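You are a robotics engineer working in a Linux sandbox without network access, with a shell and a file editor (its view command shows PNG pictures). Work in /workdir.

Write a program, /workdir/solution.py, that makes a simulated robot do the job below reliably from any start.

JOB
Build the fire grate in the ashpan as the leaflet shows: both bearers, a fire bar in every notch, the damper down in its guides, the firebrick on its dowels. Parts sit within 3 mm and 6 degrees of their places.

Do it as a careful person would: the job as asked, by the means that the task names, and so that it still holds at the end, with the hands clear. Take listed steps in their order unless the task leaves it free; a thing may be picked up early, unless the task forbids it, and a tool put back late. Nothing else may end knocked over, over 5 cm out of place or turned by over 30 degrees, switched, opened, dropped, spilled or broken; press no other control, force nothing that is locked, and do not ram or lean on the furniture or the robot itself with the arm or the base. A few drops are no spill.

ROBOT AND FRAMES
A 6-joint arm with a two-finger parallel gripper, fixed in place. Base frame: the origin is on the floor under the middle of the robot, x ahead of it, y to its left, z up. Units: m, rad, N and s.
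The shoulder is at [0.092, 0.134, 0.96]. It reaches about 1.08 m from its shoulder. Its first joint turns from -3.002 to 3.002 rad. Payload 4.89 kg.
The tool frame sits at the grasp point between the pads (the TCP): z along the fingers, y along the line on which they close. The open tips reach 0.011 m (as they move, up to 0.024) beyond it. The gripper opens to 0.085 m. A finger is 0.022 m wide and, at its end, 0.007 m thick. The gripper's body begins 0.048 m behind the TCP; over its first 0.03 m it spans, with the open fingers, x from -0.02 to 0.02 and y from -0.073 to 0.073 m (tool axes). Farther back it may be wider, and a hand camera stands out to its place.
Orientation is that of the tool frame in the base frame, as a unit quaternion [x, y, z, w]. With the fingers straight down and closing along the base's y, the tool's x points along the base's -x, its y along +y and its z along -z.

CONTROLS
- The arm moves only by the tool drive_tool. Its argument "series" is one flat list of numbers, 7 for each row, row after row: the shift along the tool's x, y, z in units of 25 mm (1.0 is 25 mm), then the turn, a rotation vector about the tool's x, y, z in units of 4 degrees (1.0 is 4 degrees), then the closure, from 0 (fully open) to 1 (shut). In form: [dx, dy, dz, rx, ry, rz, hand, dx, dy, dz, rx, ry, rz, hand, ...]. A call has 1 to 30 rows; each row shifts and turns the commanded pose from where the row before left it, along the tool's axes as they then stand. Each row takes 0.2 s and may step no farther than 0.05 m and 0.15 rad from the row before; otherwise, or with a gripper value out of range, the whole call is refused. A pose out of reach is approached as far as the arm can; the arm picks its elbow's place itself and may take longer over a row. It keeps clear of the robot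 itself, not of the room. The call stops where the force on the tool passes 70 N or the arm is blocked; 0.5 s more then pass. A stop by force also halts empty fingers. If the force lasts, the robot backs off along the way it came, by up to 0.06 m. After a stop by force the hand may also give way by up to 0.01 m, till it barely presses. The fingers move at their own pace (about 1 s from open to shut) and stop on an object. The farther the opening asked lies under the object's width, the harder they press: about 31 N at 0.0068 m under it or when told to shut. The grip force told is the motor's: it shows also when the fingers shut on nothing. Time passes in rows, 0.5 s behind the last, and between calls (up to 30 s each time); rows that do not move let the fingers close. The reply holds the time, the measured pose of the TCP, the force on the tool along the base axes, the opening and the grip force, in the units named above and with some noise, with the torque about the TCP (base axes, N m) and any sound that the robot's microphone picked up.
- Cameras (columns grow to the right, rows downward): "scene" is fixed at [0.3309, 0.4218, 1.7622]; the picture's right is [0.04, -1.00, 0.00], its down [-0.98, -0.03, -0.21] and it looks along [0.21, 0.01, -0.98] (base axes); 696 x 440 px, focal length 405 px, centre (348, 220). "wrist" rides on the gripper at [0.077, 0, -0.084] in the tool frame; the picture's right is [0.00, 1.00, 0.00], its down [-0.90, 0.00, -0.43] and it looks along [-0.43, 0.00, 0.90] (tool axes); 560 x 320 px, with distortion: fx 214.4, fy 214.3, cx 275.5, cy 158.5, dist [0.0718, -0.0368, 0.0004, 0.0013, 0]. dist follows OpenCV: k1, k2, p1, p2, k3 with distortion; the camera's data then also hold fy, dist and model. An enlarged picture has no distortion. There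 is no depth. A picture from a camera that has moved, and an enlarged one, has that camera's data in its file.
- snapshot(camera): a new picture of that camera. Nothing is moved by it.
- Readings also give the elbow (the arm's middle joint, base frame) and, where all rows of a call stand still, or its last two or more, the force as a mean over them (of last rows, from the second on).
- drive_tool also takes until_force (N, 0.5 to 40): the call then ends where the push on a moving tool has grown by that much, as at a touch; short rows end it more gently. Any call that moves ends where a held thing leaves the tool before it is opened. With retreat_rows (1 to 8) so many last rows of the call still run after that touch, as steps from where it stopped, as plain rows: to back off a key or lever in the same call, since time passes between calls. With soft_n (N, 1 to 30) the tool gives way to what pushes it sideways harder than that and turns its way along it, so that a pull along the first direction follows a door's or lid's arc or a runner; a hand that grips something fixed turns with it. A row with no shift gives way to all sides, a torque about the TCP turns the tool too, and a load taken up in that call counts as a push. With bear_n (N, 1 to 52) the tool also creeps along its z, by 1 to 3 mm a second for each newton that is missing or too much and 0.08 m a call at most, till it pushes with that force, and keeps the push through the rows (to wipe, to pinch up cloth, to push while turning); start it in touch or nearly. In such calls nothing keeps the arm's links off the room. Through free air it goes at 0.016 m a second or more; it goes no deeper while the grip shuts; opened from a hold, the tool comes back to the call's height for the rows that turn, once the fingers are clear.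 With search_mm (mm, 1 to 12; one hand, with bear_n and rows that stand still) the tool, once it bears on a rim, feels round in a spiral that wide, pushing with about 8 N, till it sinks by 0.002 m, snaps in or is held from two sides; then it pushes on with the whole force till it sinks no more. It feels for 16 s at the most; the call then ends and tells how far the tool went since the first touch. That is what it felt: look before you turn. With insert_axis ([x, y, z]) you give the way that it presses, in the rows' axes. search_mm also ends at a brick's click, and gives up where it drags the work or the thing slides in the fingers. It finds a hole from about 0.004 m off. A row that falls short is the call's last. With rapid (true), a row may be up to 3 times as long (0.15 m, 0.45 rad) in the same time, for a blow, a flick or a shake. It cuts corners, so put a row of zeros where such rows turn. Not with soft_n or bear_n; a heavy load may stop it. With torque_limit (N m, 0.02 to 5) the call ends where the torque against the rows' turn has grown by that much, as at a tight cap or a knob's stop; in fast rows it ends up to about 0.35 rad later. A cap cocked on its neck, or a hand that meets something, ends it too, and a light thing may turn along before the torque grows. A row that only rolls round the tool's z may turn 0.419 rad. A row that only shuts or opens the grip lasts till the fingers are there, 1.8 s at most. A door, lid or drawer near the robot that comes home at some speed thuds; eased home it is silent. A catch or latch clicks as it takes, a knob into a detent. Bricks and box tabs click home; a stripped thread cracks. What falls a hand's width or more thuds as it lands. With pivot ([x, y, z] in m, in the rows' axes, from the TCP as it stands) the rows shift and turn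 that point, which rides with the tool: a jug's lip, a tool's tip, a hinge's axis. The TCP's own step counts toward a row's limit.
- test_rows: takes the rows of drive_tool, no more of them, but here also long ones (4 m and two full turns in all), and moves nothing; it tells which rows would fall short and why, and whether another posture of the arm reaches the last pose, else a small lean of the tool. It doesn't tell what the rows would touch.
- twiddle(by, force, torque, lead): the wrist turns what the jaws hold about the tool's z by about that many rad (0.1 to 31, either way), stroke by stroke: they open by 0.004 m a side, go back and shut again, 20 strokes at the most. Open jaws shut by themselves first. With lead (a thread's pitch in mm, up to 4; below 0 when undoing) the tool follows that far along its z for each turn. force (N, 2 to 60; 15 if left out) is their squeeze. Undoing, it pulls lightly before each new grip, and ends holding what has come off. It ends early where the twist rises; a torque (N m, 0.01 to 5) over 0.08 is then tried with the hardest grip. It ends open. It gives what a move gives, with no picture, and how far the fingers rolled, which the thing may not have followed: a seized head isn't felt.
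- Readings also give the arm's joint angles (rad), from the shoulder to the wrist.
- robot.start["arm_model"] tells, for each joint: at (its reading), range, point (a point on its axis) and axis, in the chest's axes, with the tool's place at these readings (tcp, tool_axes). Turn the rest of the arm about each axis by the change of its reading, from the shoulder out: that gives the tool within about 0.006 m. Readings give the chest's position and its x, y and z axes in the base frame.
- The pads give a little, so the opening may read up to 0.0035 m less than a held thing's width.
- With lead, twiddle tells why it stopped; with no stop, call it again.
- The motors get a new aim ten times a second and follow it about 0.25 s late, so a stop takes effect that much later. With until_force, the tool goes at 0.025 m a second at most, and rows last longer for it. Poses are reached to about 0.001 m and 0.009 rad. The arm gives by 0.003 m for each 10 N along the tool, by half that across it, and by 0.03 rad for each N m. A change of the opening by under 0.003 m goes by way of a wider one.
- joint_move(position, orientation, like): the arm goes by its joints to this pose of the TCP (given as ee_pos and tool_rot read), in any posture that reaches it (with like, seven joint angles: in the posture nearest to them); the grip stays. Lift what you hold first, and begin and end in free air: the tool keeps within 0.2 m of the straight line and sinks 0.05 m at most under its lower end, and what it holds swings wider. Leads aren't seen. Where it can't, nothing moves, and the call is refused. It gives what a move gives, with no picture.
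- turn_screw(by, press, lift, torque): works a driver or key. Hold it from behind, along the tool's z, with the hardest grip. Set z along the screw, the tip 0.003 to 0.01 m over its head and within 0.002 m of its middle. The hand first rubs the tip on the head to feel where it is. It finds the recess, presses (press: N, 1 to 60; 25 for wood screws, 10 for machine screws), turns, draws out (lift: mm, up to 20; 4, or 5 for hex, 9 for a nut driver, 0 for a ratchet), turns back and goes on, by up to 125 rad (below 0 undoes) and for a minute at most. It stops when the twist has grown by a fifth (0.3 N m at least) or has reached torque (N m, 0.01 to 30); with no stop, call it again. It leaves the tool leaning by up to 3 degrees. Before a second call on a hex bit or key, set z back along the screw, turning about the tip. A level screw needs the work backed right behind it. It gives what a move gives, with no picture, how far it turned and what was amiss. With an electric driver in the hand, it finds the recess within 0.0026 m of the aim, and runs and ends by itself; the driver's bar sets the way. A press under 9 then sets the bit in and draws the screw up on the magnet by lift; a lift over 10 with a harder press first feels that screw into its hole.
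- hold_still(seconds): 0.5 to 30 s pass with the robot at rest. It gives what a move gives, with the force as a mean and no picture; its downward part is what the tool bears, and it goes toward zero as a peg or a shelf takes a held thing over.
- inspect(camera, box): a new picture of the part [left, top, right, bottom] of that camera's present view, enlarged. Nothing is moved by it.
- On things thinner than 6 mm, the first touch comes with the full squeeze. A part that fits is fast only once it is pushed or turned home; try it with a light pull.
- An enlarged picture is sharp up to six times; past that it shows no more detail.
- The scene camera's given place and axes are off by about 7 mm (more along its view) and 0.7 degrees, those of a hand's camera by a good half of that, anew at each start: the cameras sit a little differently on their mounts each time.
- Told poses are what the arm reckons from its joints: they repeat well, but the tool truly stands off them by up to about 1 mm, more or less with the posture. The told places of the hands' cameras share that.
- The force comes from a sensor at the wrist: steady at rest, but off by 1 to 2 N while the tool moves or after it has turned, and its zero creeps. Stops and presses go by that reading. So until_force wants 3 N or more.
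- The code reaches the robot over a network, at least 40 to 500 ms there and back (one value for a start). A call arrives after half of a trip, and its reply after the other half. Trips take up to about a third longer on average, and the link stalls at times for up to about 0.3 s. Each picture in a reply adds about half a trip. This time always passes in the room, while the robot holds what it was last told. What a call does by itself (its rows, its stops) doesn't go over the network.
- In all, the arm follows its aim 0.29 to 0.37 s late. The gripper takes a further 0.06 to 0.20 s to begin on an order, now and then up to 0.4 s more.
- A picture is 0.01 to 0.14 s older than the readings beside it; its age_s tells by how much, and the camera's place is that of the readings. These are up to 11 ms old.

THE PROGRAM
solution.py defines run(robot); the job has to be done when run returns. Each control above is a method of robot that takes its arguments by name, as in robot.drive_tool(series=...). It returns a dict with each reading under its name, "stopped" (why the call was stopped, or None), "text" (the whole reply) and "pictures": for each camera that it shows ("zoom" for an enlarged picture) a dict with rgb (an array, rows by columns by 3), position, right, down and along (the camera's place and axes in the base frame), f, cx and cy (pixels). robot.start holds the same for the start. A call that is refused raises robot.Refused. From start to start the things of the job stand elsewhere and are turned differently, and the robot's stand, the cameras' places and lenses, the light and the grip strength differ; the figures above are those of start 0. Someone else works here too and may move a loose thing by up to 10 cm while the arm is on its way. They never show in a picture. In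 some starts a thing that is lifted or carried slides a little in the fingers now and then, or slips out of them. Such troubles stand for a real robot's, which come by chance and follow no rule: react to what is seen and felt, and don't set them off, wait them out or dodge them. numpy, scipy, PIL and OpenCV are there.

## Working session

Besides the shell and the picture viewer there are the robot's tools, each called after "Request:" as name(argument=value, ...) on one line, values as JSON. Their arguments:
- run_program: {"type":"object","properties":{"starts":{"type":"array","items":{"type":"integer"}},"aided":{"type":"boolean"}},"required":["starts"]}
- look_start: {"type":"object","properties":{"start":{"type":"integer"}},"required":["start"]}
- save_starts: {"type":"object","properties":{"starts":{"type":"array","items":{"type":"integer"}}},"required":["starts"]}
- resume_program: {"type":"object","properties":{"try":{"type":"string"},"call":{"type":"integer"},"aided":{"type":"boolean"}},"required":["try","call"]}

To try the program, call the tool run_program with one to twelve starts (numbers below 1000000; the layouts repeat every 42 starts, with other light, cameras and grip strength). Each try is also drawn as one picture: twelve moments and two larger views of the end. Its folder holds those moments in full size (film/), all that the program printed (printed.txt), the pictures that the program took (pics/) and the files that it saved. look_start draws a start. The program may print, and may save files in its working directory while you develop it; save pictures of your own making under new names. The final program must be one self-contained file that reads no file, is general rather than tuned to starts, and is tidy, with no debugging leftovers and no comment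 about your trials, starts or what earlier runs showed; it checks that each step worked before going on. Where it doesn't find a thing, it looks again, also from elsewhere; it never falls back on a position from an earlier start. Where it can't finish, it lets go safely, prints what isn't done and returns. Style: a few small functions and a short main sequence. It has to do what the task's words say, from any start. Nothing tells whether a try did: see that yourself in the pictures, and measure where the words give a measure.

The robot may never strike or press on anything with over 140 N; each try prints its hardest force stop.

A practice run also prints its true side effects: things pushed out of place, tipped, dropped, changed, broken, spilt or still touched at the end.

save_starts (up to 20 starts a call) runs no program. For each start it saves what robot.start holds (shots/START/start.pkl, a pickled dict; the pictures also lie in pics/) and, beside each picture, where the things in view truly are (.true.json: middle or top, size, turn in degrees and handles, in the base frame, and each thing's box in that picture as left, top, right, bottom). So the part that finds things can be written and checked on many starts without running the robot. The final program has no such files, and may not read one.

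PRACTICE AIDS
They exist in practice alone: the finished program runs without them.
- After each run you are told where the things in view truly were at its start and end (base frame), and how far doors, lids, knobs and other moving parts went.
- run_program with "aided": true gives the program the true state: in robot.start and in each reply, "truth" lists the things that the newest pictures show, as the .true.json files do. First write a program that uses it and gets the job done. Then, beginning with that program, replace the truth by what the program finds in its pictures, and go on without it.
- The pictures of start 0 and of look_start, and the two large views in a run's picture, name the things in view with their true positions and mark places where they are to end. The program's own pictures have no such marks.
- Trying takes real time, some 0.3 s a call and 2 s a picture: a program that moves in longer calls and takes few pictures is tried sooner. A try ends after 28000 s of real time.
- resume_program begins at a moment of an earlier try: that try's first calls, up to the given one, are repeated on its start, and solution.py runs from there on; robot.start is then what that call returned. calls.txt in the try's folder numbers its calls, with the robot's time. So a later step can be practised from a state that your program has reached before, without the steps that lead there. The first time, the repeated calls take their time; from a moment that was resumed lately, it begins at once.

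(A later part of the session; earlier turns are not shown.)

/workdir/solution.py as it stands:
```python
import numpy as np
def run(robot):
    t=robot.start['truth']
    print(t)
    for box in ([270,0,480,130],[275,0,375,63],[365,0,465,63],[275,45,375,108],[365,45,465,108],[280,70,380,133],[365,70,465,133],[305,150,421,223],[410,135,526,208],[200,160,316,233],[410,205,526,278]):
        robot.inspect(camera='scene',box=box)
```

View /workdir/runs/004_start3/film.png

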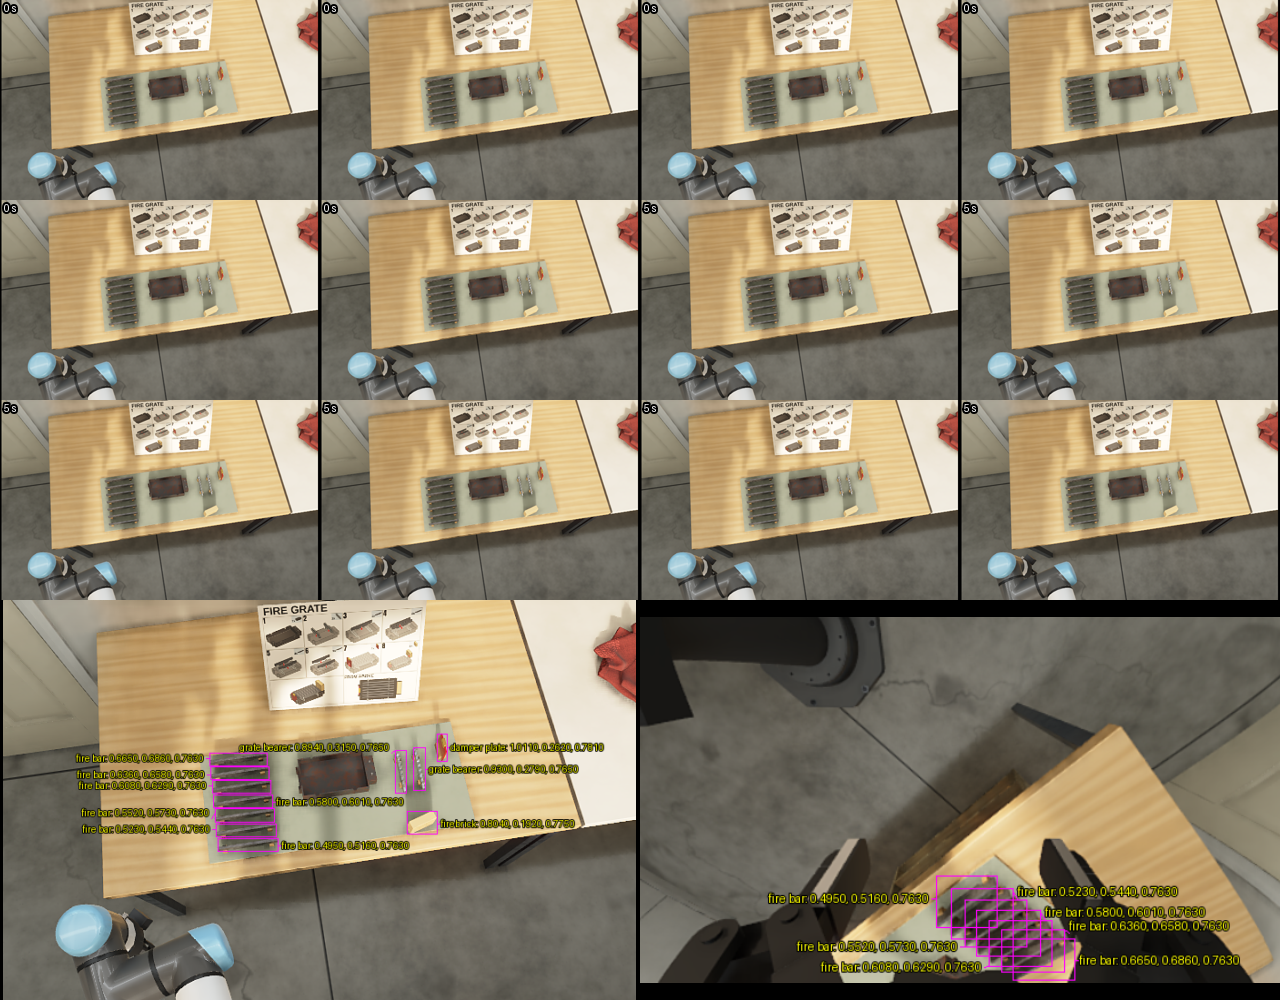

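```bash
cd /workdir; cat > mont.py <<'E'
import sys,cv2,numpy as np
def mont(out,files,cols=2,scale=1.0):
    ims=[cv2.imread(f) if isinstance(f,str) else f for f in files]
    h=max(i.shape[0] for i in ims);w=max(i.shape[1] for i in ims)
    ims=[cv2.copyMakeBorder(i,0,h-i.shape[0],0,w-i.shape[1],0) for i in ims]
    while len(ims)%cols: ims.append(np.zeros_like(ims[0]))
    m=np.vstack([np.hstack(ims[i:i+cols]) for i in range(0,len(ims),cols)])
    if scale!=1: m=cv2.resize(m,None,fx=scale,fy=scale,interpolation=cv2.INTER_AREA if scale<1 else cv2.INTER_CUBIC)
    cv2.imwrite(out,m)
if __name__=='__main__':
    mont(sys.argv[1],sys.argv[4:],int(sys.argv[2]),float(sys.argv[3]))
E
python3 mont.py pics/a.png 2 1 runs/004_start3/pics/00[2-7]_zoom.png; python3 mont.py pics/b.png 2 1 runs/004_start3/pics/00[89]_zoom.png runs/004_start3/pics/01*_zoom.png
```

```text
(no output)
```

View /workdir/pics/a.png

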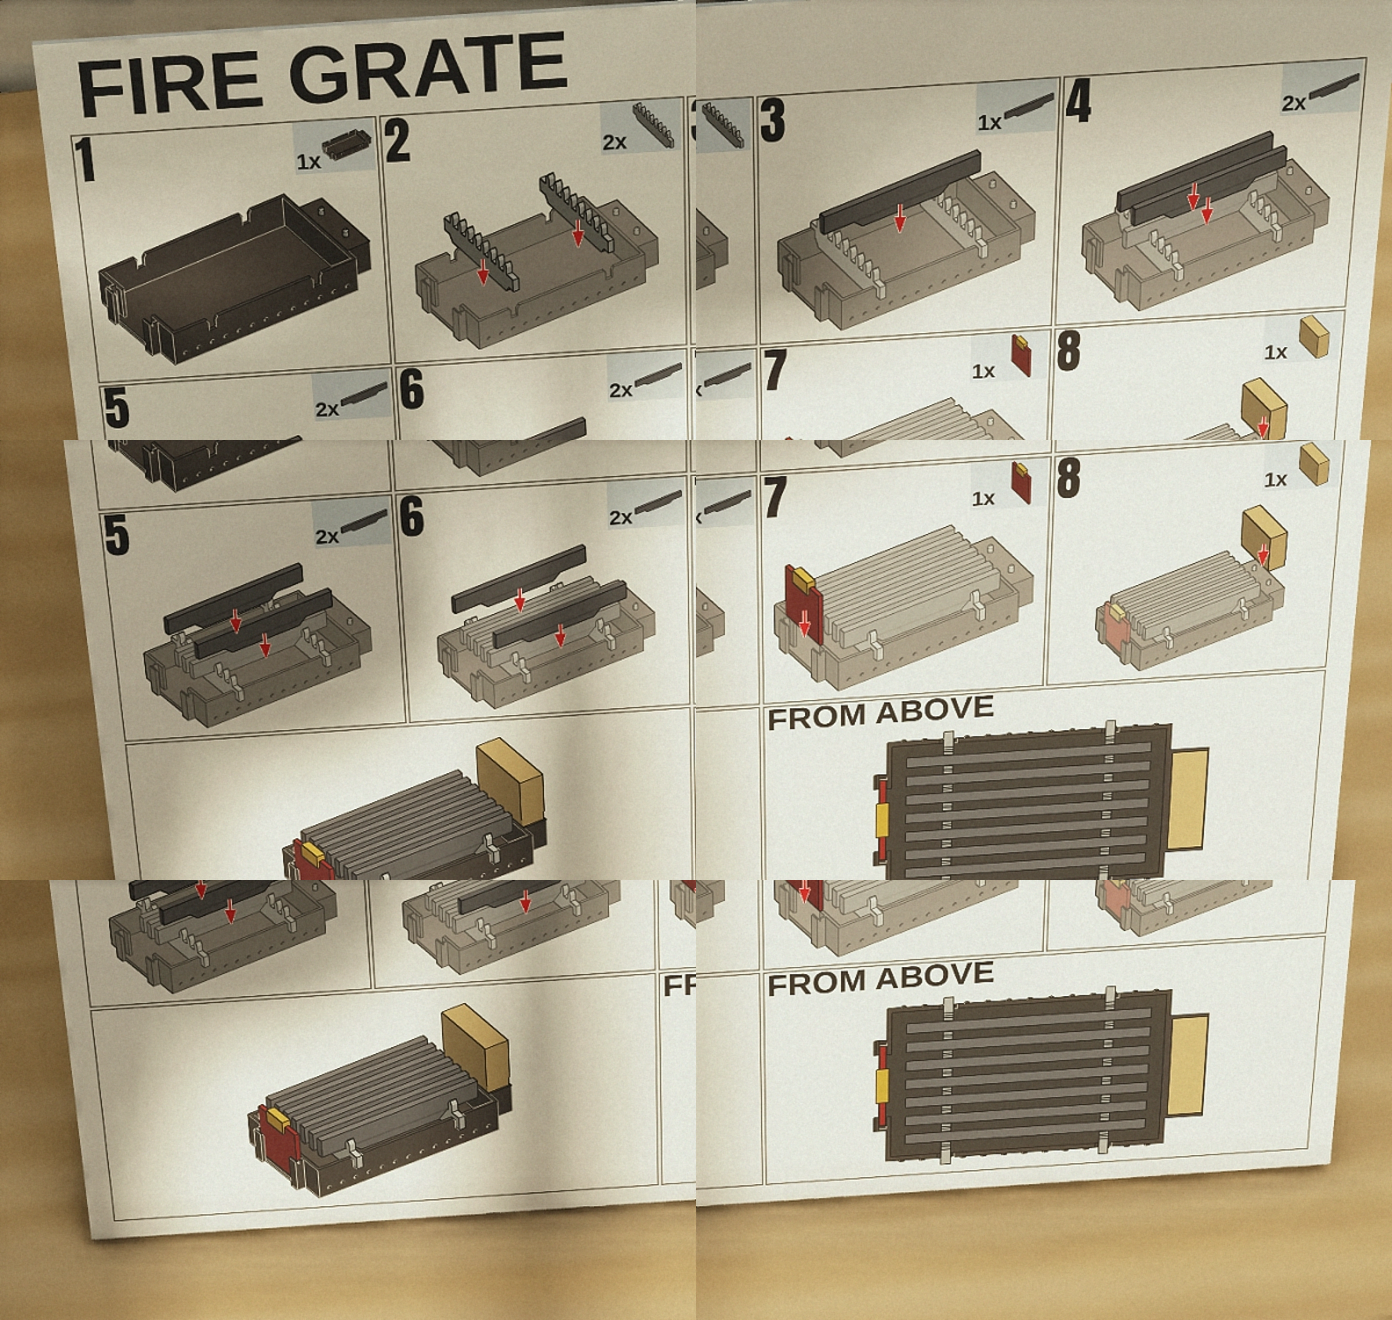

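View /workdir/pics/b.png

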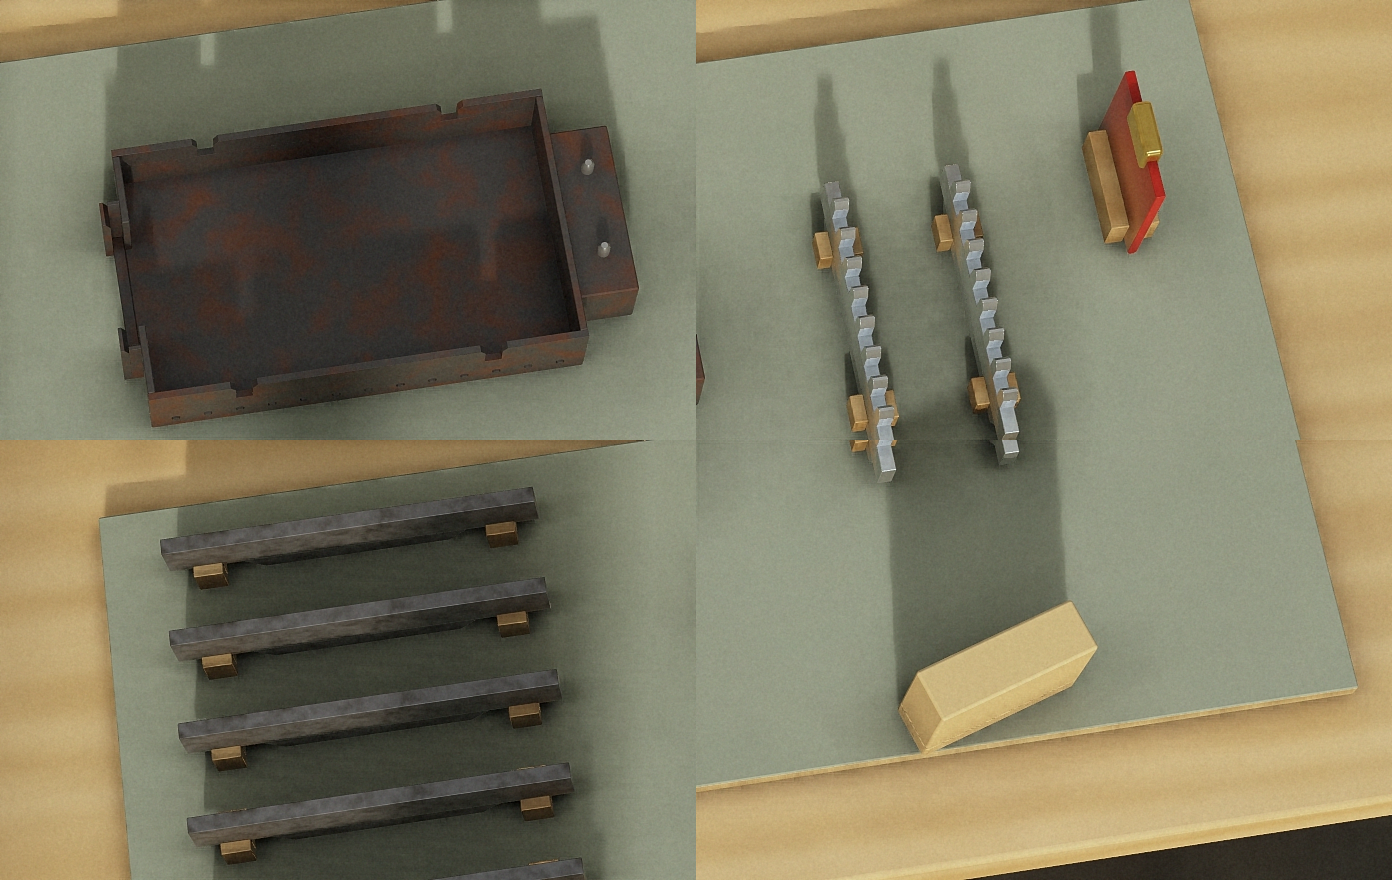

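```bash
cd /workdir; cat > base.py <<'E'
import numpy as np, pickle, time
from scipy.spatial.transform import Rotation as Rot

def rz(a): return Rot.from_euler('z',a).as_matrix()
def rx(a): return Rot.from_euler('x',a).as_matrix()
def ry(a): return Rot.from_euler('y',a).as_matrix()
DOWN=np.diag([-1.,1,-1])
class Arm:
    def __init__(s,robot):
        s.robot=robot; s.grip=0.0; s.log=[]; s.take(robot.start)
    def take(s,r):
        s.r=r; s.p=np.array(r['ee_pos']); s.R=Rot.from_quat(r['tool_rot']).as_matrix(); return r
    def rows(s,p0,R0,p,R,step,turn,grip):
        w=Rot.from_matrix(R0.T@R).as_rotvec()
        n=max(1,int(np.ceil(max(np.linalg.norm(p-p0)/step,np.linalg.norm(w)/turn))))
        out=[]
        for i in range(n):
            Ri=R0@Rot.from_rotvec(w*i/n).as_matrix()
            out.append([*(Ri.T@(p-p0)/n/0.025),*(w/n/np.radians(4)),grip])
        return out
    def go(s,p=None,R=None,grip=None,step=0.04,turn=0.14,**kw):
        p=s.p if p is None else np.array(p,float); R=s.R if R is None else R
        if grip is not None: s.grip=grip
        rows=s.rows(s.p,s.R,p,R,step,turn,s.grip)
        for i in range(0,len(rows),30):
            r=s.take(s.robot.drive_tool(series=[float(x) for x in np.ravel(rows[i:i+30])],**kw))
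            if r['stopped']: break
        s.err=(1000*(s.p-p)).round(1),np.degrees(Rot.from_matrix(s.R@R.T).as_rotvec()).round(2)
        return r
    def pic(s,name,cam='wrist',box=None):
        r=s.robot.snapshot(camera=cam) if box is None else s.robot.inspect(camera=cam,box=[int(b) for b in box])
        pic=dict(r['pictures'][cam if box is None else 'zoom']); pic.update(name=name,p=s.p,R=s.R,truth=r.get('truth'),cam=cam,box=box,q=s.r.get('joint angles'),width=s.r['width'])
        s.log.append(pic); s.last=r; return pic
    def save(s): pickle.dump(s.log,open('log.pkl','wb'))
def board_truth(t):
    bars=[x for x in t if x['name']=='fire bar']; a=np.radians(bars[0]['yaw'])
    c=np.mean([b['centre'] for b in bars],0)-rz(a)@[-0.245,0,0.014]
    return c,rz(a)
E
cat base.py > solution.py; cat >> solution.py <<'E'
def run(robot):
    a=Arm(robot); c,B=board_truth(robot.start['truth'])
    def view(name,tgt,yaw,dist,lean):
        R=B@rz(np.radians(yaw))@DOWN@ry(np.radians(lean))
        al=R@[-0.43,0,0.9028]
        p=c+B@tgt-al*dist-R@[0.077,0,-0.084]
        t=time.time(); r=a.go(p,R); print(name,a.err,r['stopped'],r['joint angles'],list(r['pictures']),time.time()-t)
        r=a.go(p,R); print('   ',a.err)
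        t=time.time(); a.pic(name); print(time.time()-t); a.pic(name+'z',box=[156,70,396,207])
        return r
    r=view('pan0',[0.008,0.035,0.02],90,0.27,0); print(r['text']); print(a.last['text']); print(a.last.keys())
    view('pan1',[0.008,0.035,0.02],90,0.27,25)
    view('pan2',[0.008,0.035,0.02],90,0.27,-30)
    view('pan3',[0.008,0.035,0.02],0,0.27,0)
    view('pan4',[0.008,0.035,0.02],180,0.27,0)
    a.save()
E
```

```text
(no output)
```

Request:
run_program(starts=[2], aided=true)

```text
start 2: the program ran to its end; ended at 25 s after 20 calls; force stops 0; side effects: none; picture: runs/005_start2/film.png
truly, at the start (base frame, m): grate bearer middle [0.753, 0.244, 0.765], turned -45.0 degrees; grate bearer middle [0.788, 0.209, 0.765], turned -45.0 degrees; fire bar middle [0.354, 0.445, 0.763], turned -45.0 degrees; fire bar middle [0.382, 0.474, 0.763], turned -45.0 degrees; fire bar middle [0.41, 0.502, 0.763], turned -45.0 degrees; fire bar middle [0.438, 0.53, 0.763], turned -45.0 degrees; fire bar middle [0.467, 0.559, 0.763], turned -45.0 degrees; fire bar middle [0.495, 0.587, 0.763], turned -45.0 degrees; fire bar middle [0.523, 0.615, 0.763], turned -45.0 degrees; damper plate middle [0.87, 0.191, 0.781], turned -45.0 degrees; firebrick middle [0.561, 0.214, 0.775], turned -19.0 degrees; fire grate board middle [0.612, 0.357, 0.752], turned -45.0 degrees; ashpan middle [0.642, 0.376, 0.767], turned -45.0 degrees
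truly, at the end (base frame, m): grate bearer middle [0.753, 0.244, 0.765], turned -45.0 degrees; grate bearer middle [0.788, 0.209, 0.765], turned -45.0 degrees; fire bar middle [0.354, 0.445, 0.763], turned -45.0 degrees; fire bar middle [0.382, 0.474, 0.763], turned -45.0 degrees; fire bar middle [0.41, 0.502, 0.763], turned -45.0 degrees; fire bar middle [0.438, 0.53, 0.763], turned -45.0 degrees; fire bar middle [0.467, 0.559, 0.763], turned -45.0 degrees; fire bar middle [0.495, 0.587, 0.763], turned -45.0 degrees; fire bar middle [0.523, 0.615, 0.763], turned -45.0 degrees; damper plate middle [0.87, 0.191, 0.781], turned -45.0 degrees; firebrick middle [0.561, 0.214, 0.775], turned -19.0 degrees; ashpan middle [0.642, 0.376, 0.767], turned -45.0 degrees; fire grate board middle [0.612, 0.357, 0.752], turned -45.0 degrees; leaflet middle [0.884, 0.57, 0.873], turned -43.0 degrees
pan0 (array([-0.3,  0.4, -1.1]), array([-0.03,  0.36,  0.03])) None [0.354, 0.463, 0.0, 1.557, 2.012, 1.567, -0.433] [] 1.5509741306304932
    (array([ 0.8, -0.4,  0.5]), array([-0.17, -0.19,  0.03]))
1.3259704113006592
time: 3.4
ee_pos: [0.6152, 0.3481, 0.9293]
tool_rot: [-0.383, 0.924, -0.002, 0.001]
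wrist_force: [0.7, -0.3, -0.3]
moment: [0.02, 0.07, -0.06]
width: 0.0851
grasp_force: 0.0
joint angles: [0.356, 0.459, 0.0, 1.56, 2.021, 1.574, -0.431]
elbow: [0.234, 0.072, 1.3411]
joints allow a turn about the tool's z of: [3.491, -2.618]
chest position: [-0.0, -0.0, 0.9601]
chest axes: [[1.0, 0.0, 0.0], [0.0, 1.0, 0.0], [0.0, 0.0, 1.0]]
2.34 times; it has an f, cx and cy of its own
dict_keys(['stopped', 'text', '2.34 times; it has an f, cx and cy of its own', 'truth', 'pictures'])
pan1 (array([-0.8,  0.3,  0.2]), array([ 0.4 , -0.34,  0.1 ])) None [0.445, 0.887, 0.0, 0.782, 1.264, 1.71, -0.314] [] 1.3155922889709473
    (array([ 0.5, -0.5,  0.5]), array([-0.01, -0.  ,  0.04]))
0.9748940467834473
pan2 (array([-1.5,  0.4,  0.6]), array([-0.01, -0.  ,  0.05])) None [0.178, 0.283, 0.0, 2.211, 2.936, 1.281, -0.543] [] 1.5344703197479248
    (array([ 1.2, -0. ,  0.4]), array([-0.08,  0.24, -0.07]))
1.446401596069336
pan3 (array([-0.3, -0.3, -0.8]), array([-0.26, -0.02, -0.39])) None [0.435, 0.527, 0.0, 1.457, 1.981, 1.574, 1.225] [] 1.9095356464385986
    (array([0.6, 0.3, 0.5]), array([ 0.12, -0.3 ,  0.08]))
1.473275899887085
pan4 (array([ 0.4,  0.1, -0.2]), array([-0.02,  0.26,  0.23])) None [0.326, 0.565, 0.0, 1.393, 1.955, 1.571, -2.032] [] 4.682129621505737
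    (array([ 0.4,  0.1, -0.2]), array([-0.11,  0.04,  0.08]))
1.5380370616912842
```

```bash
cd /workdir; ls runs/005_start2 runs/005_start2/pics; cat runs/005_start2/pics/00[12]*.json;  python3 mont.py pics/a.png 2 1 $(ls runs/005_start2/pics/*.png | tail -n +3)
```

```text
runs/005_start2:
calls.txt
film
film.png
log.pkl
pics
printed.txt
solution.py

runs/005_start2/pics:
000_scene.json
000_scene.png
000_wrist.json
000_wrist.png
003_wrist.json
003_wrist.png
004_zoom.json
004_zoom.png
008_wrist.json
008_wrist.png
009_zoom.json
009_zoom.png
013_wrist.json
013_wrist.png
014_zoom.json
014_zoom.png
018_wrist.json
018_wrist.png
019_zoom.json
019_zoom.png
023_wrist.json
023_wrist.png
024_zoom.json
024_zoom.pngcat: 'runs/005_start2/pics/00[12]*.json': No such file or directory
```

View /workdir/pics/a.png

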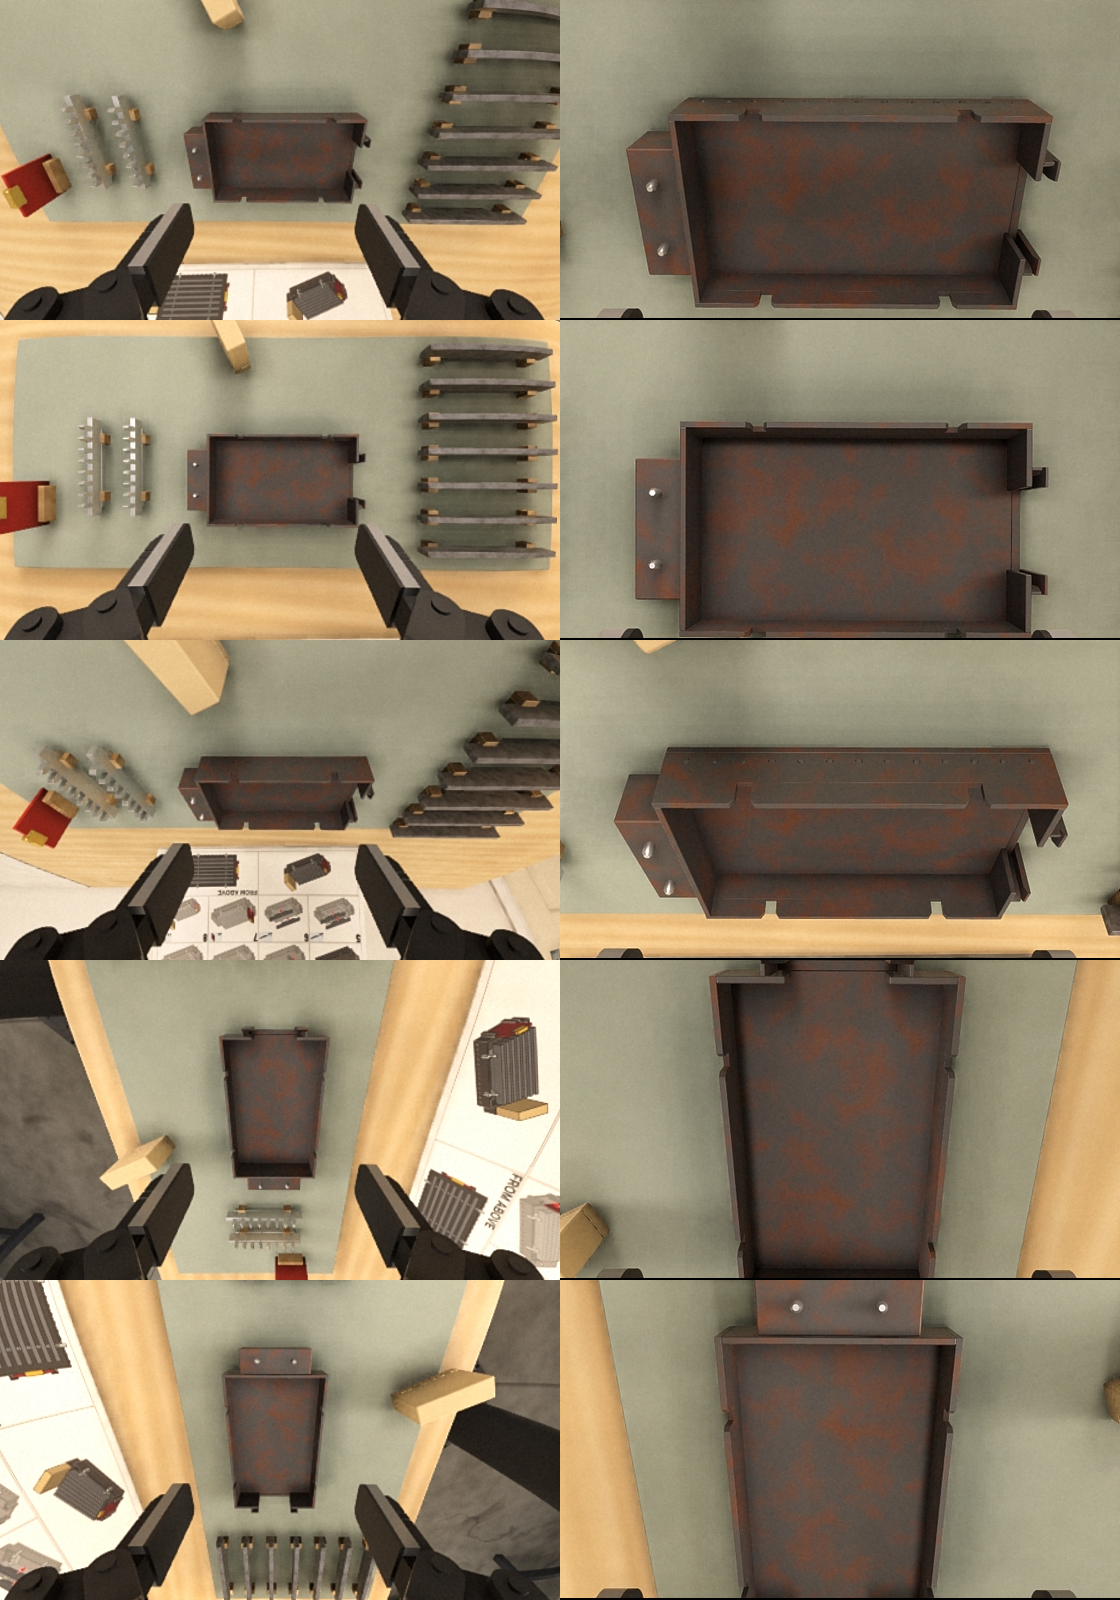

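```bash
cd /workdir; python3 - <<'E'
s=open('base.py').read()
s=s.replace("s.take(robot.start)\n","s.take(robot.start); s.cp,s.cR=s.p,s.R\n")
s=s.replace("p=s.p if p is None else np.array(p,float); R=s.R if R is None else R","p=s.cp if p is None else np.array(p,float); R=s.cR if R is None else R")
s=s.replace("s.rows(s.p,s.R,p","s.rows(s.cp,s.cR,p")
s=s.replace("        s.err=","        s.cp,s.cR=(s.p,s.R) if r['stopped'] else (p,R)\n        s.err=")
open('base.py','w').write(s)
E
cat base.py > solution.py; cat >> solution.py <<'E'
def run(robot):
    a=Arm(robot); c,B=board_truth(robot.start['truth'])
    def view(name,tgt,yaw,dist,lean,zoom):
        R=B@rz(np.radians(yaw))@DOWN@ry(np.radians(lean))
        al=R@[-0.43,0,0.9028]
        p=c+B@tgt-al*dist-R@[0.077,0,-0.084]
        if p[2]<0.85: print('low',name,p); return
        r=a.go(p,R); print(name,p.round(3),a.err,r['stopped'],end=' ')
        r=a.go(p,R); print('   ',a.err)
        w=280/zoom;h=160/zoom
        a.pic(name,box=[276-w,150-h,276+w,150+h])
        return r
    P=[0.008,0.035,0.02]
    view('pan0',P,90,0.25,0,2.3)
    view('pan1',P,90,0.25,25,2.3)
    view('guides',[-0.085,0.035,0.035],90,0.22,25,4)
    view('dowels',[0.1,0.035,0.03],90,0.22,25,4)
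    view('pan2',P,90,0.27,-35,2.6)
    view('guideside',[-0.075,0.035,0.02],90,0.27,-35,5)
    view('dowelside',[0.08,0.035,0.02],90,0.27,-35,5)
    view('barside',[-0.245,-0.12,0.014],90,0.28,-33,4)
    view('bartop',[-0.245,-0.12,0.028],90,0.22,25,3)
    view('bartop',[-0.245,0.08,0.028],90,0.22,25,3)
    view('bearertop',[0.205,0.02,0.028],90,0.24,25,2.5)
    view('dampertop',[0.3,0.065,0.06],90,0.22,25,4)
    view('damperend',[0.3,0.065,0.035],90,0.27,-33,4)
    view('pan3',P,45,0.25,0,2)
    view('pan4',P,0,0.25,0,2)
    view('bearerside',[0.18,0.02,0.016],0,0.28,-33,5)
    view('damperside',[0.3,0.065,0.032],0,0.28,-33,5)
    view('panfront',[-0.09,0.035,0.02],0,0.28,-33,5)
    view('pan5',P,135,0.25,0,2)
    view('pan6',P,180,0.25,0,2)
    for g in (0,0.3,0.5,0.6,0.7,0.8,0.85,0.9,1):
        r=a.go(grip=g); print(g,r['width'],r['grasp_force'],r['time'])
        if g in (0,0.7,1): a.pic('fingers',box=[156,110,396,247])
    a.save()
E
```

```text
(no output)
```

Request:
run_program(starts=[12], aided=true)

```text
start 12: the program ran to its end; ended at 85 s after 72 calls; force stops 0; side effects: none; picture: runs/006_start12/film.png
truly, at the start (base frame, m): grate bearer middle [0.824, 0.315, 0.765], turned -45.0 degrees; grate bearer middle [0.859, 0.279, 0.765], turned -45.0 degrees; fire bar middle [0.424, 0.516, 0.763], turned -45.0 degrees; fire bar middle [0.453, 0.544, 0.763], turned -45.0 degrees; fire bar middle [0.481, 0.573, 0.763], turned -45.0 degrees; fire bar middle [0.509, 0.601, 0.763], turned -45.0 degrees; fire bar middle [0.537, 0.629, 0.763], turned -45.0 degrees; fire bar middle [0.566, 0.658, 0.763], turned -45.0 degrees; fire bar middle [0.594, 0.686, 0.763], turned -45.0 degrees; damper plate middle [0.94, 0.262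, 0.781], turned -45.0 degrees; firebrick middle [0.712, 0.265, 0.775], turned -27.0 degrees
truly, at the end (base frame, m): grate bearer middle [0.824, 0.315, 0.765], turned -45.0 degrees; grate bearer middle [0.859, 0.279, 0.765], turned -45.0 degrees; fire bar middle [0.424, 0.516, 0.763], turned -45.0 degrees; fire bar middle [0.453, 0.544, 0.763], turned -45.0 degrees; fire bar middle [0.481, 0.573, 0.763], turned -45.0 degrees; fire bar middle [0.509, 0.601, 0.763], turned -45.0 degrees; fire bar middle [0.537, 0.629, 0.763], turned -45.0 degrees; fire bar middle [0.566, 0.658, 0.763], turned -45.0 degrees; fire bar middle [0.594, 0.686, 0.763], turned -45.0 degrees; damper plate middle [0.94, 0.262, 0.781], turned -45.0 degrees; firebrick middle [0.712, 0.265, 0.775], turned -27.0 degrees; fire grate board middle [0.682, 0.428, 0.752], turned -45.0 degrees; ashpan middle [0.713, 0.447, 0.767], turned -45.0 degrees; leaflet middle [0.955, 0.608, 0.873], turned -60.0 degrees
4.8, -12.2]), array([ 3.29, -3.33, -0.27]))
dowelside [0.676 0.308 0.877] (array([-49.8,  34.9, -12.3]), array([ 3.37, -3.34, -0.1 ])) None     (array([-49.9,  34.9, -12.3]), array([ 3.29, -3.33, -0.27]))
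barside [0.334 0.425 0.881] (array([-50. ,  35.4, -26.5]), array([ 3.33, -3.63, -0.29])) None     (array([-49.8,  35.1, -26.3]), array([ 3.36, -3.5 , -0.14]))
bartop [0.447 0.539 0.888] (array([-50.4,  34.1, -12. ]), array([ 3.29, -3.45, -0.08])) None     (array([-50.3,  34.1, -12.3]), array([ 3.39, -3.41, -0.1 ]))
bartop [0.589 0.681 0.888] (array([-81.4,   3.9,   0.6]), array([ 3.52, -3.72, -0.07])) None     (array([-81.5,   3.5,   1. ]), array([ 3.52, -3.72, -0.07]))
bearertop [0.864 0.32  0.908] (array([-81.5,   2.4,  -4.6]), array([ 3.54, -3.47, -0.11])) None     (array([-81.6,   2.6,  -4.6]), array([ 3.48, -3.62, -0.08]))
dampertop [0.963 0.285 0.92 ] (array([-143.9,   23.5,  -10.5]), array([ 3.63, -3.68, -0.09])) None     (array([-143.6,   23.5,  -10.6]), array([ 3.57, -3.82, -0.06]))
damperend [0.856 0.177 0.897] (array([-141.9,   25.6,  -24.4]), array([ 3.57, -4.08, -0.02])) None     (array([-141.5,   25.8,  -24.4]), array([ 3.54, -3.93, -0.15]))
pan3 [0.682 0.447 0.911] (array([-143.5,   24.2,  -18.3]), array([ 3.67, -3.78,  0.  ])) None     (array([-143.4,   24.1,  -18.3]), array([ 3.78, -3.78,  0.  ]))
pan4 [0.691 0.468 0.911] (array([-143. ,   24.4,  -16.6]), array([ 3.57, -3.96,  0.03])) None     (array([-143. ,   24.3,  -16.7]), array([ 3.42, -4.02,  0.14]))
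bearerside [0.733 0.405 0.883] (array([-141.2,   26.5,  -17.5]), array([ 3.87, -3.66, -0.02])) None     (array([-141.1,   26.4,  -17.6]), array([ 3.77, -3.62, -0.05]))
damperside [0.85  0.352 0.899] (array([-141.9,   25.6,  -13.1]), array([ 3.74, -3.49, -0.2 ])) None     (array([-142.1,   25.6,  -13.3]), array([ 3.69, -3.59, -0.18]))
panfront [0.553 0.607 0.887] (array([-141.6,   26.2,  -17.3]), array([ 3.67, -3.86, -0.07])) None     (array([-141.5,   26.1,  -17.2]), array([ 3.72, -3.72, -0.04]))
pan5 [0.713 0.416 0.911] (array([-143.5,   24.2,  -19.9]), array([ 3.89, -3.89, -0.08])) None     (array([-143.4,   24.3,  -19.8]), array([ 3.81, -3.97, -0.24]))
pan6 [0.734 0.425 0.911] (array([-142.9,   24.5,  -17.4]), array([ 3.76, -3.79,  0.18])) None     (array([-143.1,   24.5,  -17.5]), array([ 3.66, -3.75,  0.03]))
0 0.0852 0.1 72.5
0.3 0.0592 0.1 74.2
0.5 0.0424 0.2 75.7
0.6 0.0345 0.0 76.9
0.7 0.0252 0.0 78.5
0.8 0.0172 0.0 80.2
0.85 0.0123 0.1 81.4
0.9 0.0085 0.1 83.1
1 0.0 23.8 84.3
```

```bash
cd /workdir; head -8 runs/006_start12/printed.txt; python3 -c "
import pickle
for p in pickle.load(open('runs/006_start12/log.pkl','rb')): print(p['name'],p['q'],p['p'])"
```

```text
pan0 [0.691 0.425 0.911] (array([-0.3, -0.2, -0.8]), array([-0.19,  0.17, -0.08])) None     (array([-0.5, -0.4, -0.4]), array([-0.11, -0.04, -0.08]))
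pan1 [0.736 0.47  0.91 ] (array([-8.3, -8.4, -0. ]), array([ 3.29, -3.45, -0.08])) None     (array([-8.6, -8.9, -0.2]), array([ 3.35, -3.3 , -0.11]))
guides [0.67  0.536 0.895] (array([-8.1, -8.1, -0.1]), array([ 3.25, -3.35, -0.09])) None     (array([-8.1, -8.1, -0.1]), array([ 3.35, -3.3 , -0.11]))
dowels [0.801 0.405 0.89 ] (array([-50.7,  33.6,   1.1]), array([ 3.44, -3.51, -0.09])) None     (array([-51.1,  33.9,   1. ]), array([ 3.44, -3.51, -0.09]))
pan2 [0.625 0.359 0.877] (array([-50.5,  34.6, -12.2]), array([ 3.17, -3.42, -0.16])) None     (array([-49.8,  34.8, -12.5]), array([ 3.29, -3.33, -0.27]))
guideside [0.567 0.418 0.877] (array([-50.2,  35.1, -12.2]), array([ 3.29, -3.33, -0.27])) None     (array([-50. ,  34.8, -12.2]), array([ 3.29, -3.33, -0.27]))
dowelside [0.676 0.308 0.877] (array([-49.8,  34.9, -12.3]), array([ 3.37, -3.34, -0.1 ])) None     (array([-49.9,  34.9, -12.3]), array([ 3.29, -3.33, -0.27]))
barside [0.334 0.425 0.881] (array([-50. ,  35.4, -26.5]), array([ 3.33, -3.63, -0.29])) None     (array([-49.8,  35.1, -26.3]), array([ 3.36, -3.5 , -0.14]))
pan0 [0.415, 0.714, 0.0, 1.192, 1.906, 1.573, -0.367] [0.6907 0.4249 0.9103]
pan1 [0.471, 1.272, 0.0, 0.079, 1.012, 1.677, -0.293] [0.727  0.4607 0.9101]
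guides [0.574, 1.155, 0.0, 0.351, 1.159, 1.644, -0.197] [0.6619 0.5275 0.8952]
dowels [0.436, 1.325, 0.0, 0.021, 1.014, 1.688, -0.326] [0.7497 0.4387 0.8913]
pan2 [0.34, 0.503, 0.0, 2.124, 3.271, 1.295, -0.351] [0.5755 0.3942 0.8649]
guideside [0.504, 0.499, 0.0, 2.142, 3.314, 1.395, -0.216] [0.5167 0.4529 0.8652]
dowelside [0.209, 0.518, 0.0, 2.079, 3.206, 1.218, -0.461] [0.6264 0.3434 0.8651]
barside [0.885, 0.361, 0.0, 2.466, 3.485, 1.634, 0.079] [0.2838 0.4605 0.8546]
bartop [0.831, 0.707, 0.0, 1.243, 1.597, 1.555, 0.045] [0.397  0.5732 0.876 ]
bartop [0.824, 1.312, 0.0, 0.045, 1.011, 1.559, 0.038] [0.5072 0.684  0.8893]
bearertop [0.298, 1.063, 0.0, 0.52, 1.272, 1.731, -0.459] [0.7827 0.3224 0.9037]
dampertop [0.271, 1.295, 0.0, 0.04, 1.033, 1.74, -0.487] [0.8199 0.3081 0.9097]
damperend [-0.068, 0.527, 0.0, 1.963, 2.972, 1.087, -0.733] [0.7143 0.2027 0.8723]
pan3 [0.569, 0.501, 0.0, 1.632, 2.222, 1.552, 0.569] [0.5389 0.471  0.8924]
pan4 [0.592, 0.545, 0.0, 1.557, 2.19, 1.559, 1.375] [0.5482 0.4927 0.894 ]
bearerside [0.674, 0.635, 0.0, 1.628, 2.424, 2.133, 1.442] [0.592  0.4318 0.8653]
damperside [0.511, 0.707, 0.0, 1.463, 2.426, 2.1, 1.257] [0.7076 0.3779 0.8856]
panfront [1.061, 0.771, 0.0, 1.286, 1.969, 2.147, 1.902] [0.4113 0.633  0.8697]
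pan5 [0.503, 0.504, 0.0, 1.628, 2.225, 1.545, -1.061] [0.5694 0.4407 0.8909]
pan6 [0.501, 0.55, 0.0, 1.548, 2.187, 1.546, -1.855] [0.5913 0.4498 0.8932]
fingers [0.501, 0.55, 0.0, 1.548, 2.187, 1.546, -1.855] [0.5913 0.4498 0.8932]
fingers [0.501, 0.55, 0.0, 1.548, 2.187, 1.546, -1.855] [0.5914 0.4498 0.8933]
fingers [0.501, 0.55, 0.0, 1.548, 2.187, 1.546, -1.855] [0.5914 0.4498 0.8933]
```

```bash
cd /workdir; python3 mont.py pics/a.png 3 0.75 $(for s in 9 14 17 18 20 21 22 24 29; do echo shots/$s/pics/000_scene.png; done); python3 -c "
import json,pickle,numpy as np
S=set()
for s in range(30):
    for x in json.load(open(f'shots/{s}/pics/000_scene.true.json'))['things']+json.load(open(f'shots/{s}/pics/000_wrist.true.json'))['things']:
        S.add((x['name'],tuple(x['size'])))
        if x['name']=='leaflet': print(s,x)
print(S)
for s in (1,2,3):
    d=pickle.load(open(f'shots/{s}/start.pkl','rb')); print(d['arm_model']['point'][0],d['arm_model']['range'],{k:v for k,v in d['pictures']['wrist'].items() if k in('f','fy','cx','cy','dist')})
"
```

```text
{('firebrick', (0.022, 0.068, 0.052)), ('grate bearer', (0.006, 0.118, 0.033)), ('fire bar', (0.152, 0.007, 0.028)), ('damper plate', (0.008, 0.056, 0.064)), ('ashpan', (0.208, 0.108, 0.037)), ('fire grate board', (0.7, 0.3, 0.025))}
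[0.06, 0.0, 0.0] [[-2.96706, 2.96706], [-1.65806, 1.95477], [0.0, 0.0], [0.03491, 2.86234], [-1.15192, 4.76475], [-2.96706, 2.96706], [-3.05433, 3.05433]] {'f': 214.4, 'cx': 275.5, 'cy': 158.5, 'fy': 214.3, 'dist': array([ 0.0718, -0.0368,  0.0004,  0.0013,  0.    ])}
[0.06, 0.0, 0.0] [[-2.96706, 2.96706], [-1.65806, 1.95477], [0.0, 0.0], [0.03491, 2.86234], [-1.15192, 4.76475], [-2.96706, 2.96706], [-3.05433, 3.05433]] {'f': 214.4, 'cx': 275.5, 'cy': 158.5, 'fy': 214.3, 'dist': array([ 0.0718, -0.0368,  0.0004,  0.0013,  0.    ])}
[0.06, 0.0, 0.0] [[-2.96706, 2.96706], [-1.65806, 1.95477], [0.0, 0.0], [0.03491, 2.86234], [-1.15192, 4.76475], [-2.96706, 2.96706], [-3.05433, 3.05433]] {'f': 214.4, 'cx': 275.5, 'cy': 158.5, 'fy': 214.3, 'dist': array([ 0.0718, -0.0368,  0.0004,  0.0013,  0.    ])}
```

View /workdir/pics/a.png

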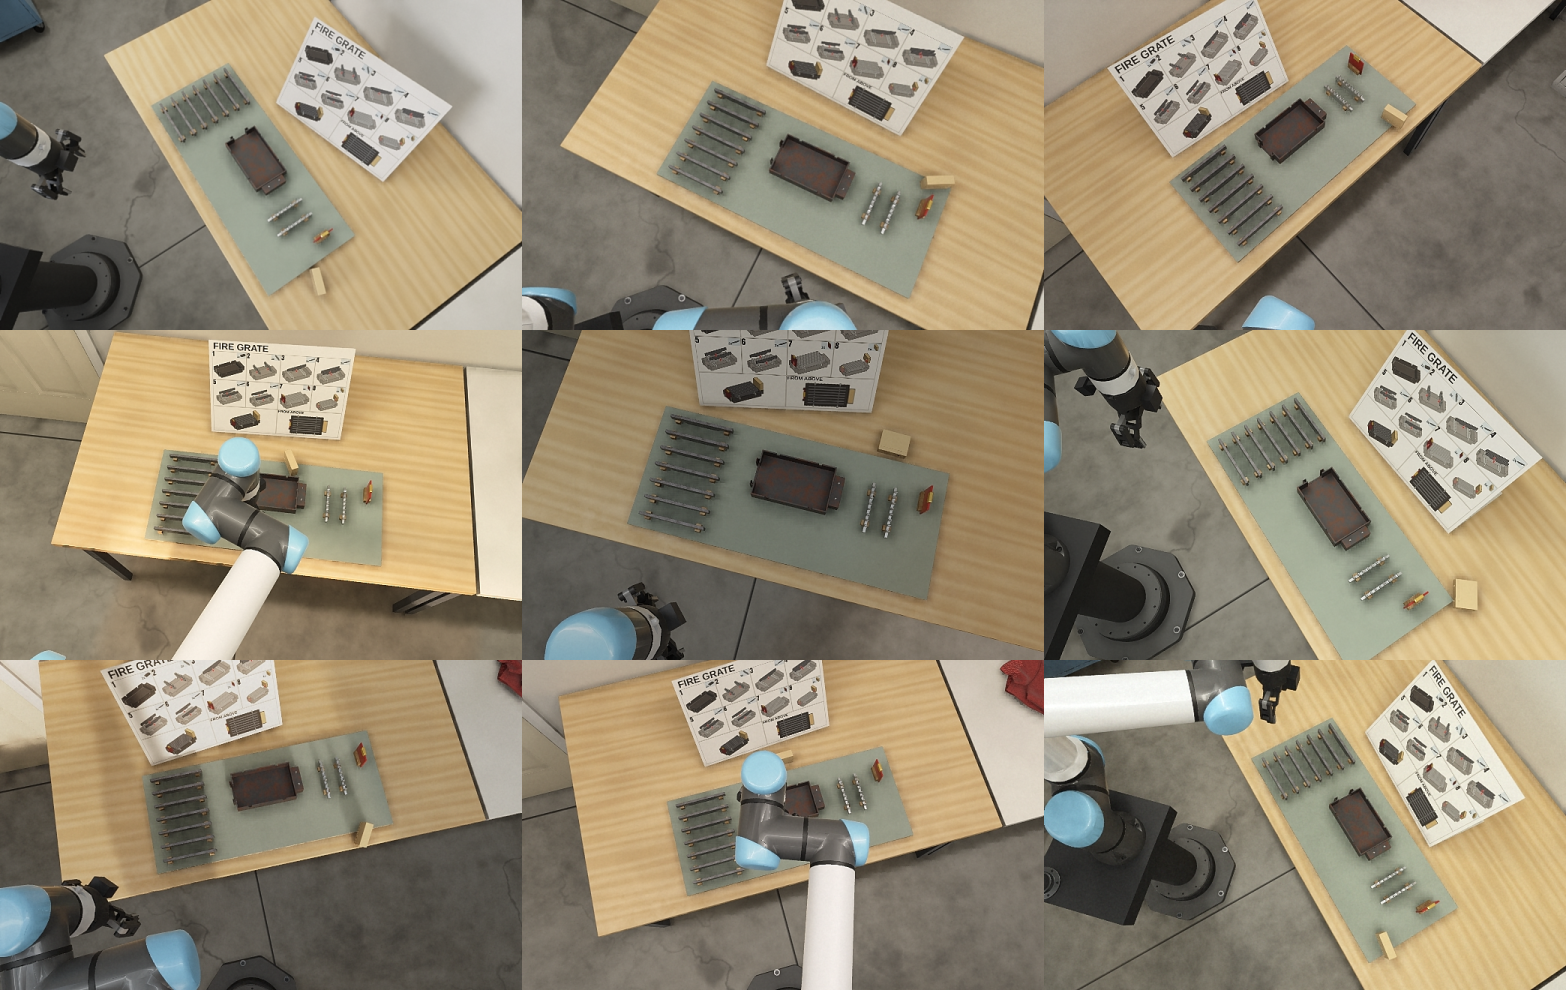

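```bash
cd /workdir; python3 - <<'E'
s=open('base.py').read()
s=s.replace("(s.p,s.R) if r['stopped'] else","(s.p,s.R) if r['stopped'] or np.linalg.norm(s.p-p)>0.004 else")
s+='''
def stretch(p,R):
    z=R[:,2]; W=p-0.242*z-[0.06,0,0.96]
    q=np.arctan2(W[1],W[0])-np.arcsin(0.134/np.hypot(W[0],W[1]))
    n=np.array([-np.sin(q),np.cos(q),0]); o=np.cross(z,n)
    return np.linalg.norm(W-0.134*n-0.1*o/np.linalg.norm(o))
'''
open('base.py','w').write(s)
t=open('solution.py').read()
t=t[t.index('def run('):]
t=t.replace("if p[2]<0.85: print('low',name,p); return","if p[2]<0.85 or stretch(p,R)>0.812: print('skip',name,p,stretch(p,R)); return")
t=t.replace("print(name,p.round(3),a.err,r['stopped'],end=' ')","").replace("print('   ',a.err)","print(name,*a.err)")
t=t.replace("for g in (0,0.3,0.5,0.6,0.7,0.8,0.85,0.9,1)","for g in (0,0.7,1)")
open('solution.py','w').write(s+t)
E
```

```text
(no output)
```

Request:
run_program(starts=[23], aided=true)

```text
start 23: the program ran to its end; ended at 87 s after 66 calls; force stops 0; side effects: none; picture: runs/007_start23/film.png
truly, at the start (base frame, m): grate bearer middle [0.682, 0.244, 0.765], turned -45.0 degrees; grate bearer middle [0.718, 0.209, 0.765], turned -45.0 degrees; fire bar middle [0.283, 0.445, 0.763], turned -45.0 degrees; fire bar middle [0.311, 0.474, 0.763], turned -45.0 degrees; fire bar middle [0.339, 0.502, 0.763], turned -45.0 degrees; fire bar middle [0.368, 0.53, 0.763], turned -45.0 degrees; fire bar middle [0.396, 0.559, 0.763], turned -45.0 degrees; fire bar middle [0.424, 0.587, 0.763], turned -45.0 degrees; fire bar middle [0.453, 0.615, 0.763], turned -45.0 degrees; damper plate middle [0.799, 0.191, 0.781], turned -45.0 degrees; firebrick middle [0.554, 0.24, 0.775],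 turned 111.0 degrees; ashpan middle [0.571, 0.376, 0.767], turned -45.0 degrees; fire grate board middle [0.541, 0.357, 0.752], turned -45.0 degrees
truly, at the end (base frame, m): grate bearer middle [0.682, 0.244, 0.765], turned -45.0 degrees; grate bearer middle [0.718, 0.209, 0.765], turned -45.0 degrees; fire bar middle [0.283, 0.445, 0.763], turned -45.0 degrees; fire bar middle [0.311, 0.474, 0.763], turned -45.0 degrees; fire bar middle [0.339, 0.502, 0.763], turned -45.0 degrees; fire bar middle [0.368, 0.53, 0.763], turned -45.0 degrees; fire bar middle [0.396, 0.559, 0.763], turned -45.0 degrees; fire bar middle [0.424, 0.587, 0.763], turned -45.0 degrees; fire bar middle [0.453, 0.615, 0.763], turned -45.0 degrees; damper plate middle [0.799, 0.191, 0.781], turned -45.0 degrees; firebrick middle [0.554, 0.24, 0.775], turned 111.0 degrees; ashpan middle [0.571, 0.376, 0.767], turned -45.0 degrees; fire grate board middle [0.541, 0.357, 0.752], turned -45.0 degrees; leaflet middle [0.783, 0.581, 0.873], turned -38.0 degrees
pan0 [ 0.4 -0.3  0.3] [-0.04  0.11 -0.08]
pan1 [ 0.5 -0.7 -0. ] [-0.04 -0.28 -0.06]
guides [ 0.4  0.  -0.2] [-0.04 -0.28 -0.06]
dowels [0.  0.1 0.2] [-0.04 -0.28 -0.06]
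pan2 [ 0.6 -0.1  0.4] [-0.11 -0.15 -0.32]
guideside [ 0.3  0.  -0.1] [-0.11 -0.15 -0.32]
dowelside [-0.2 -0.2 -0.2] [-0.03 -0.16 -0.14]
barside [0.3 0.3 0.2] [ 0.18  0.01 -0.07]
bartop [ 0.4 -0.1  0.1] [ 0.03  0.14 -0.09]
bartop [-0.2  0.1 -0. ] [ 0.03  0.14 -0.09]
bearertop [0.4 0.2 0.3] [ 0.03  0.14 -0.09]
dampertop [ 1.1 -0.   0.4] [ 0.03  0.14 -0.09]
damperend [0.5 0.5 0.5] [-0.05 -0.09 -0.03]
pan3 [0.6 0.3 0.8] [-0.11 -0.34  0.23]
pan4 [1.1 0.9 0.7] [-0.17  0.19  0.08]
bearerside [1.2 0.8 0.6] [ 0.03  0.16 -0.03]
damperside [0.3 0.4 0.4] [-0.04 -0.09 -0.15]
panfront [ 1.1  1.1 -0.8] [ 0.04 -0.12 -0.01]
pan5 [ 0.1  1.  -0.6] [ 0.   0.  -0.4]
pan6 [ 0.4  0.6 -0.6] [-0.11  0.04 -0.18]
0 0.0852 0.1 82.1
0.7 0.0256 0.1 84.4
1 0.0 34.0 86.6
```

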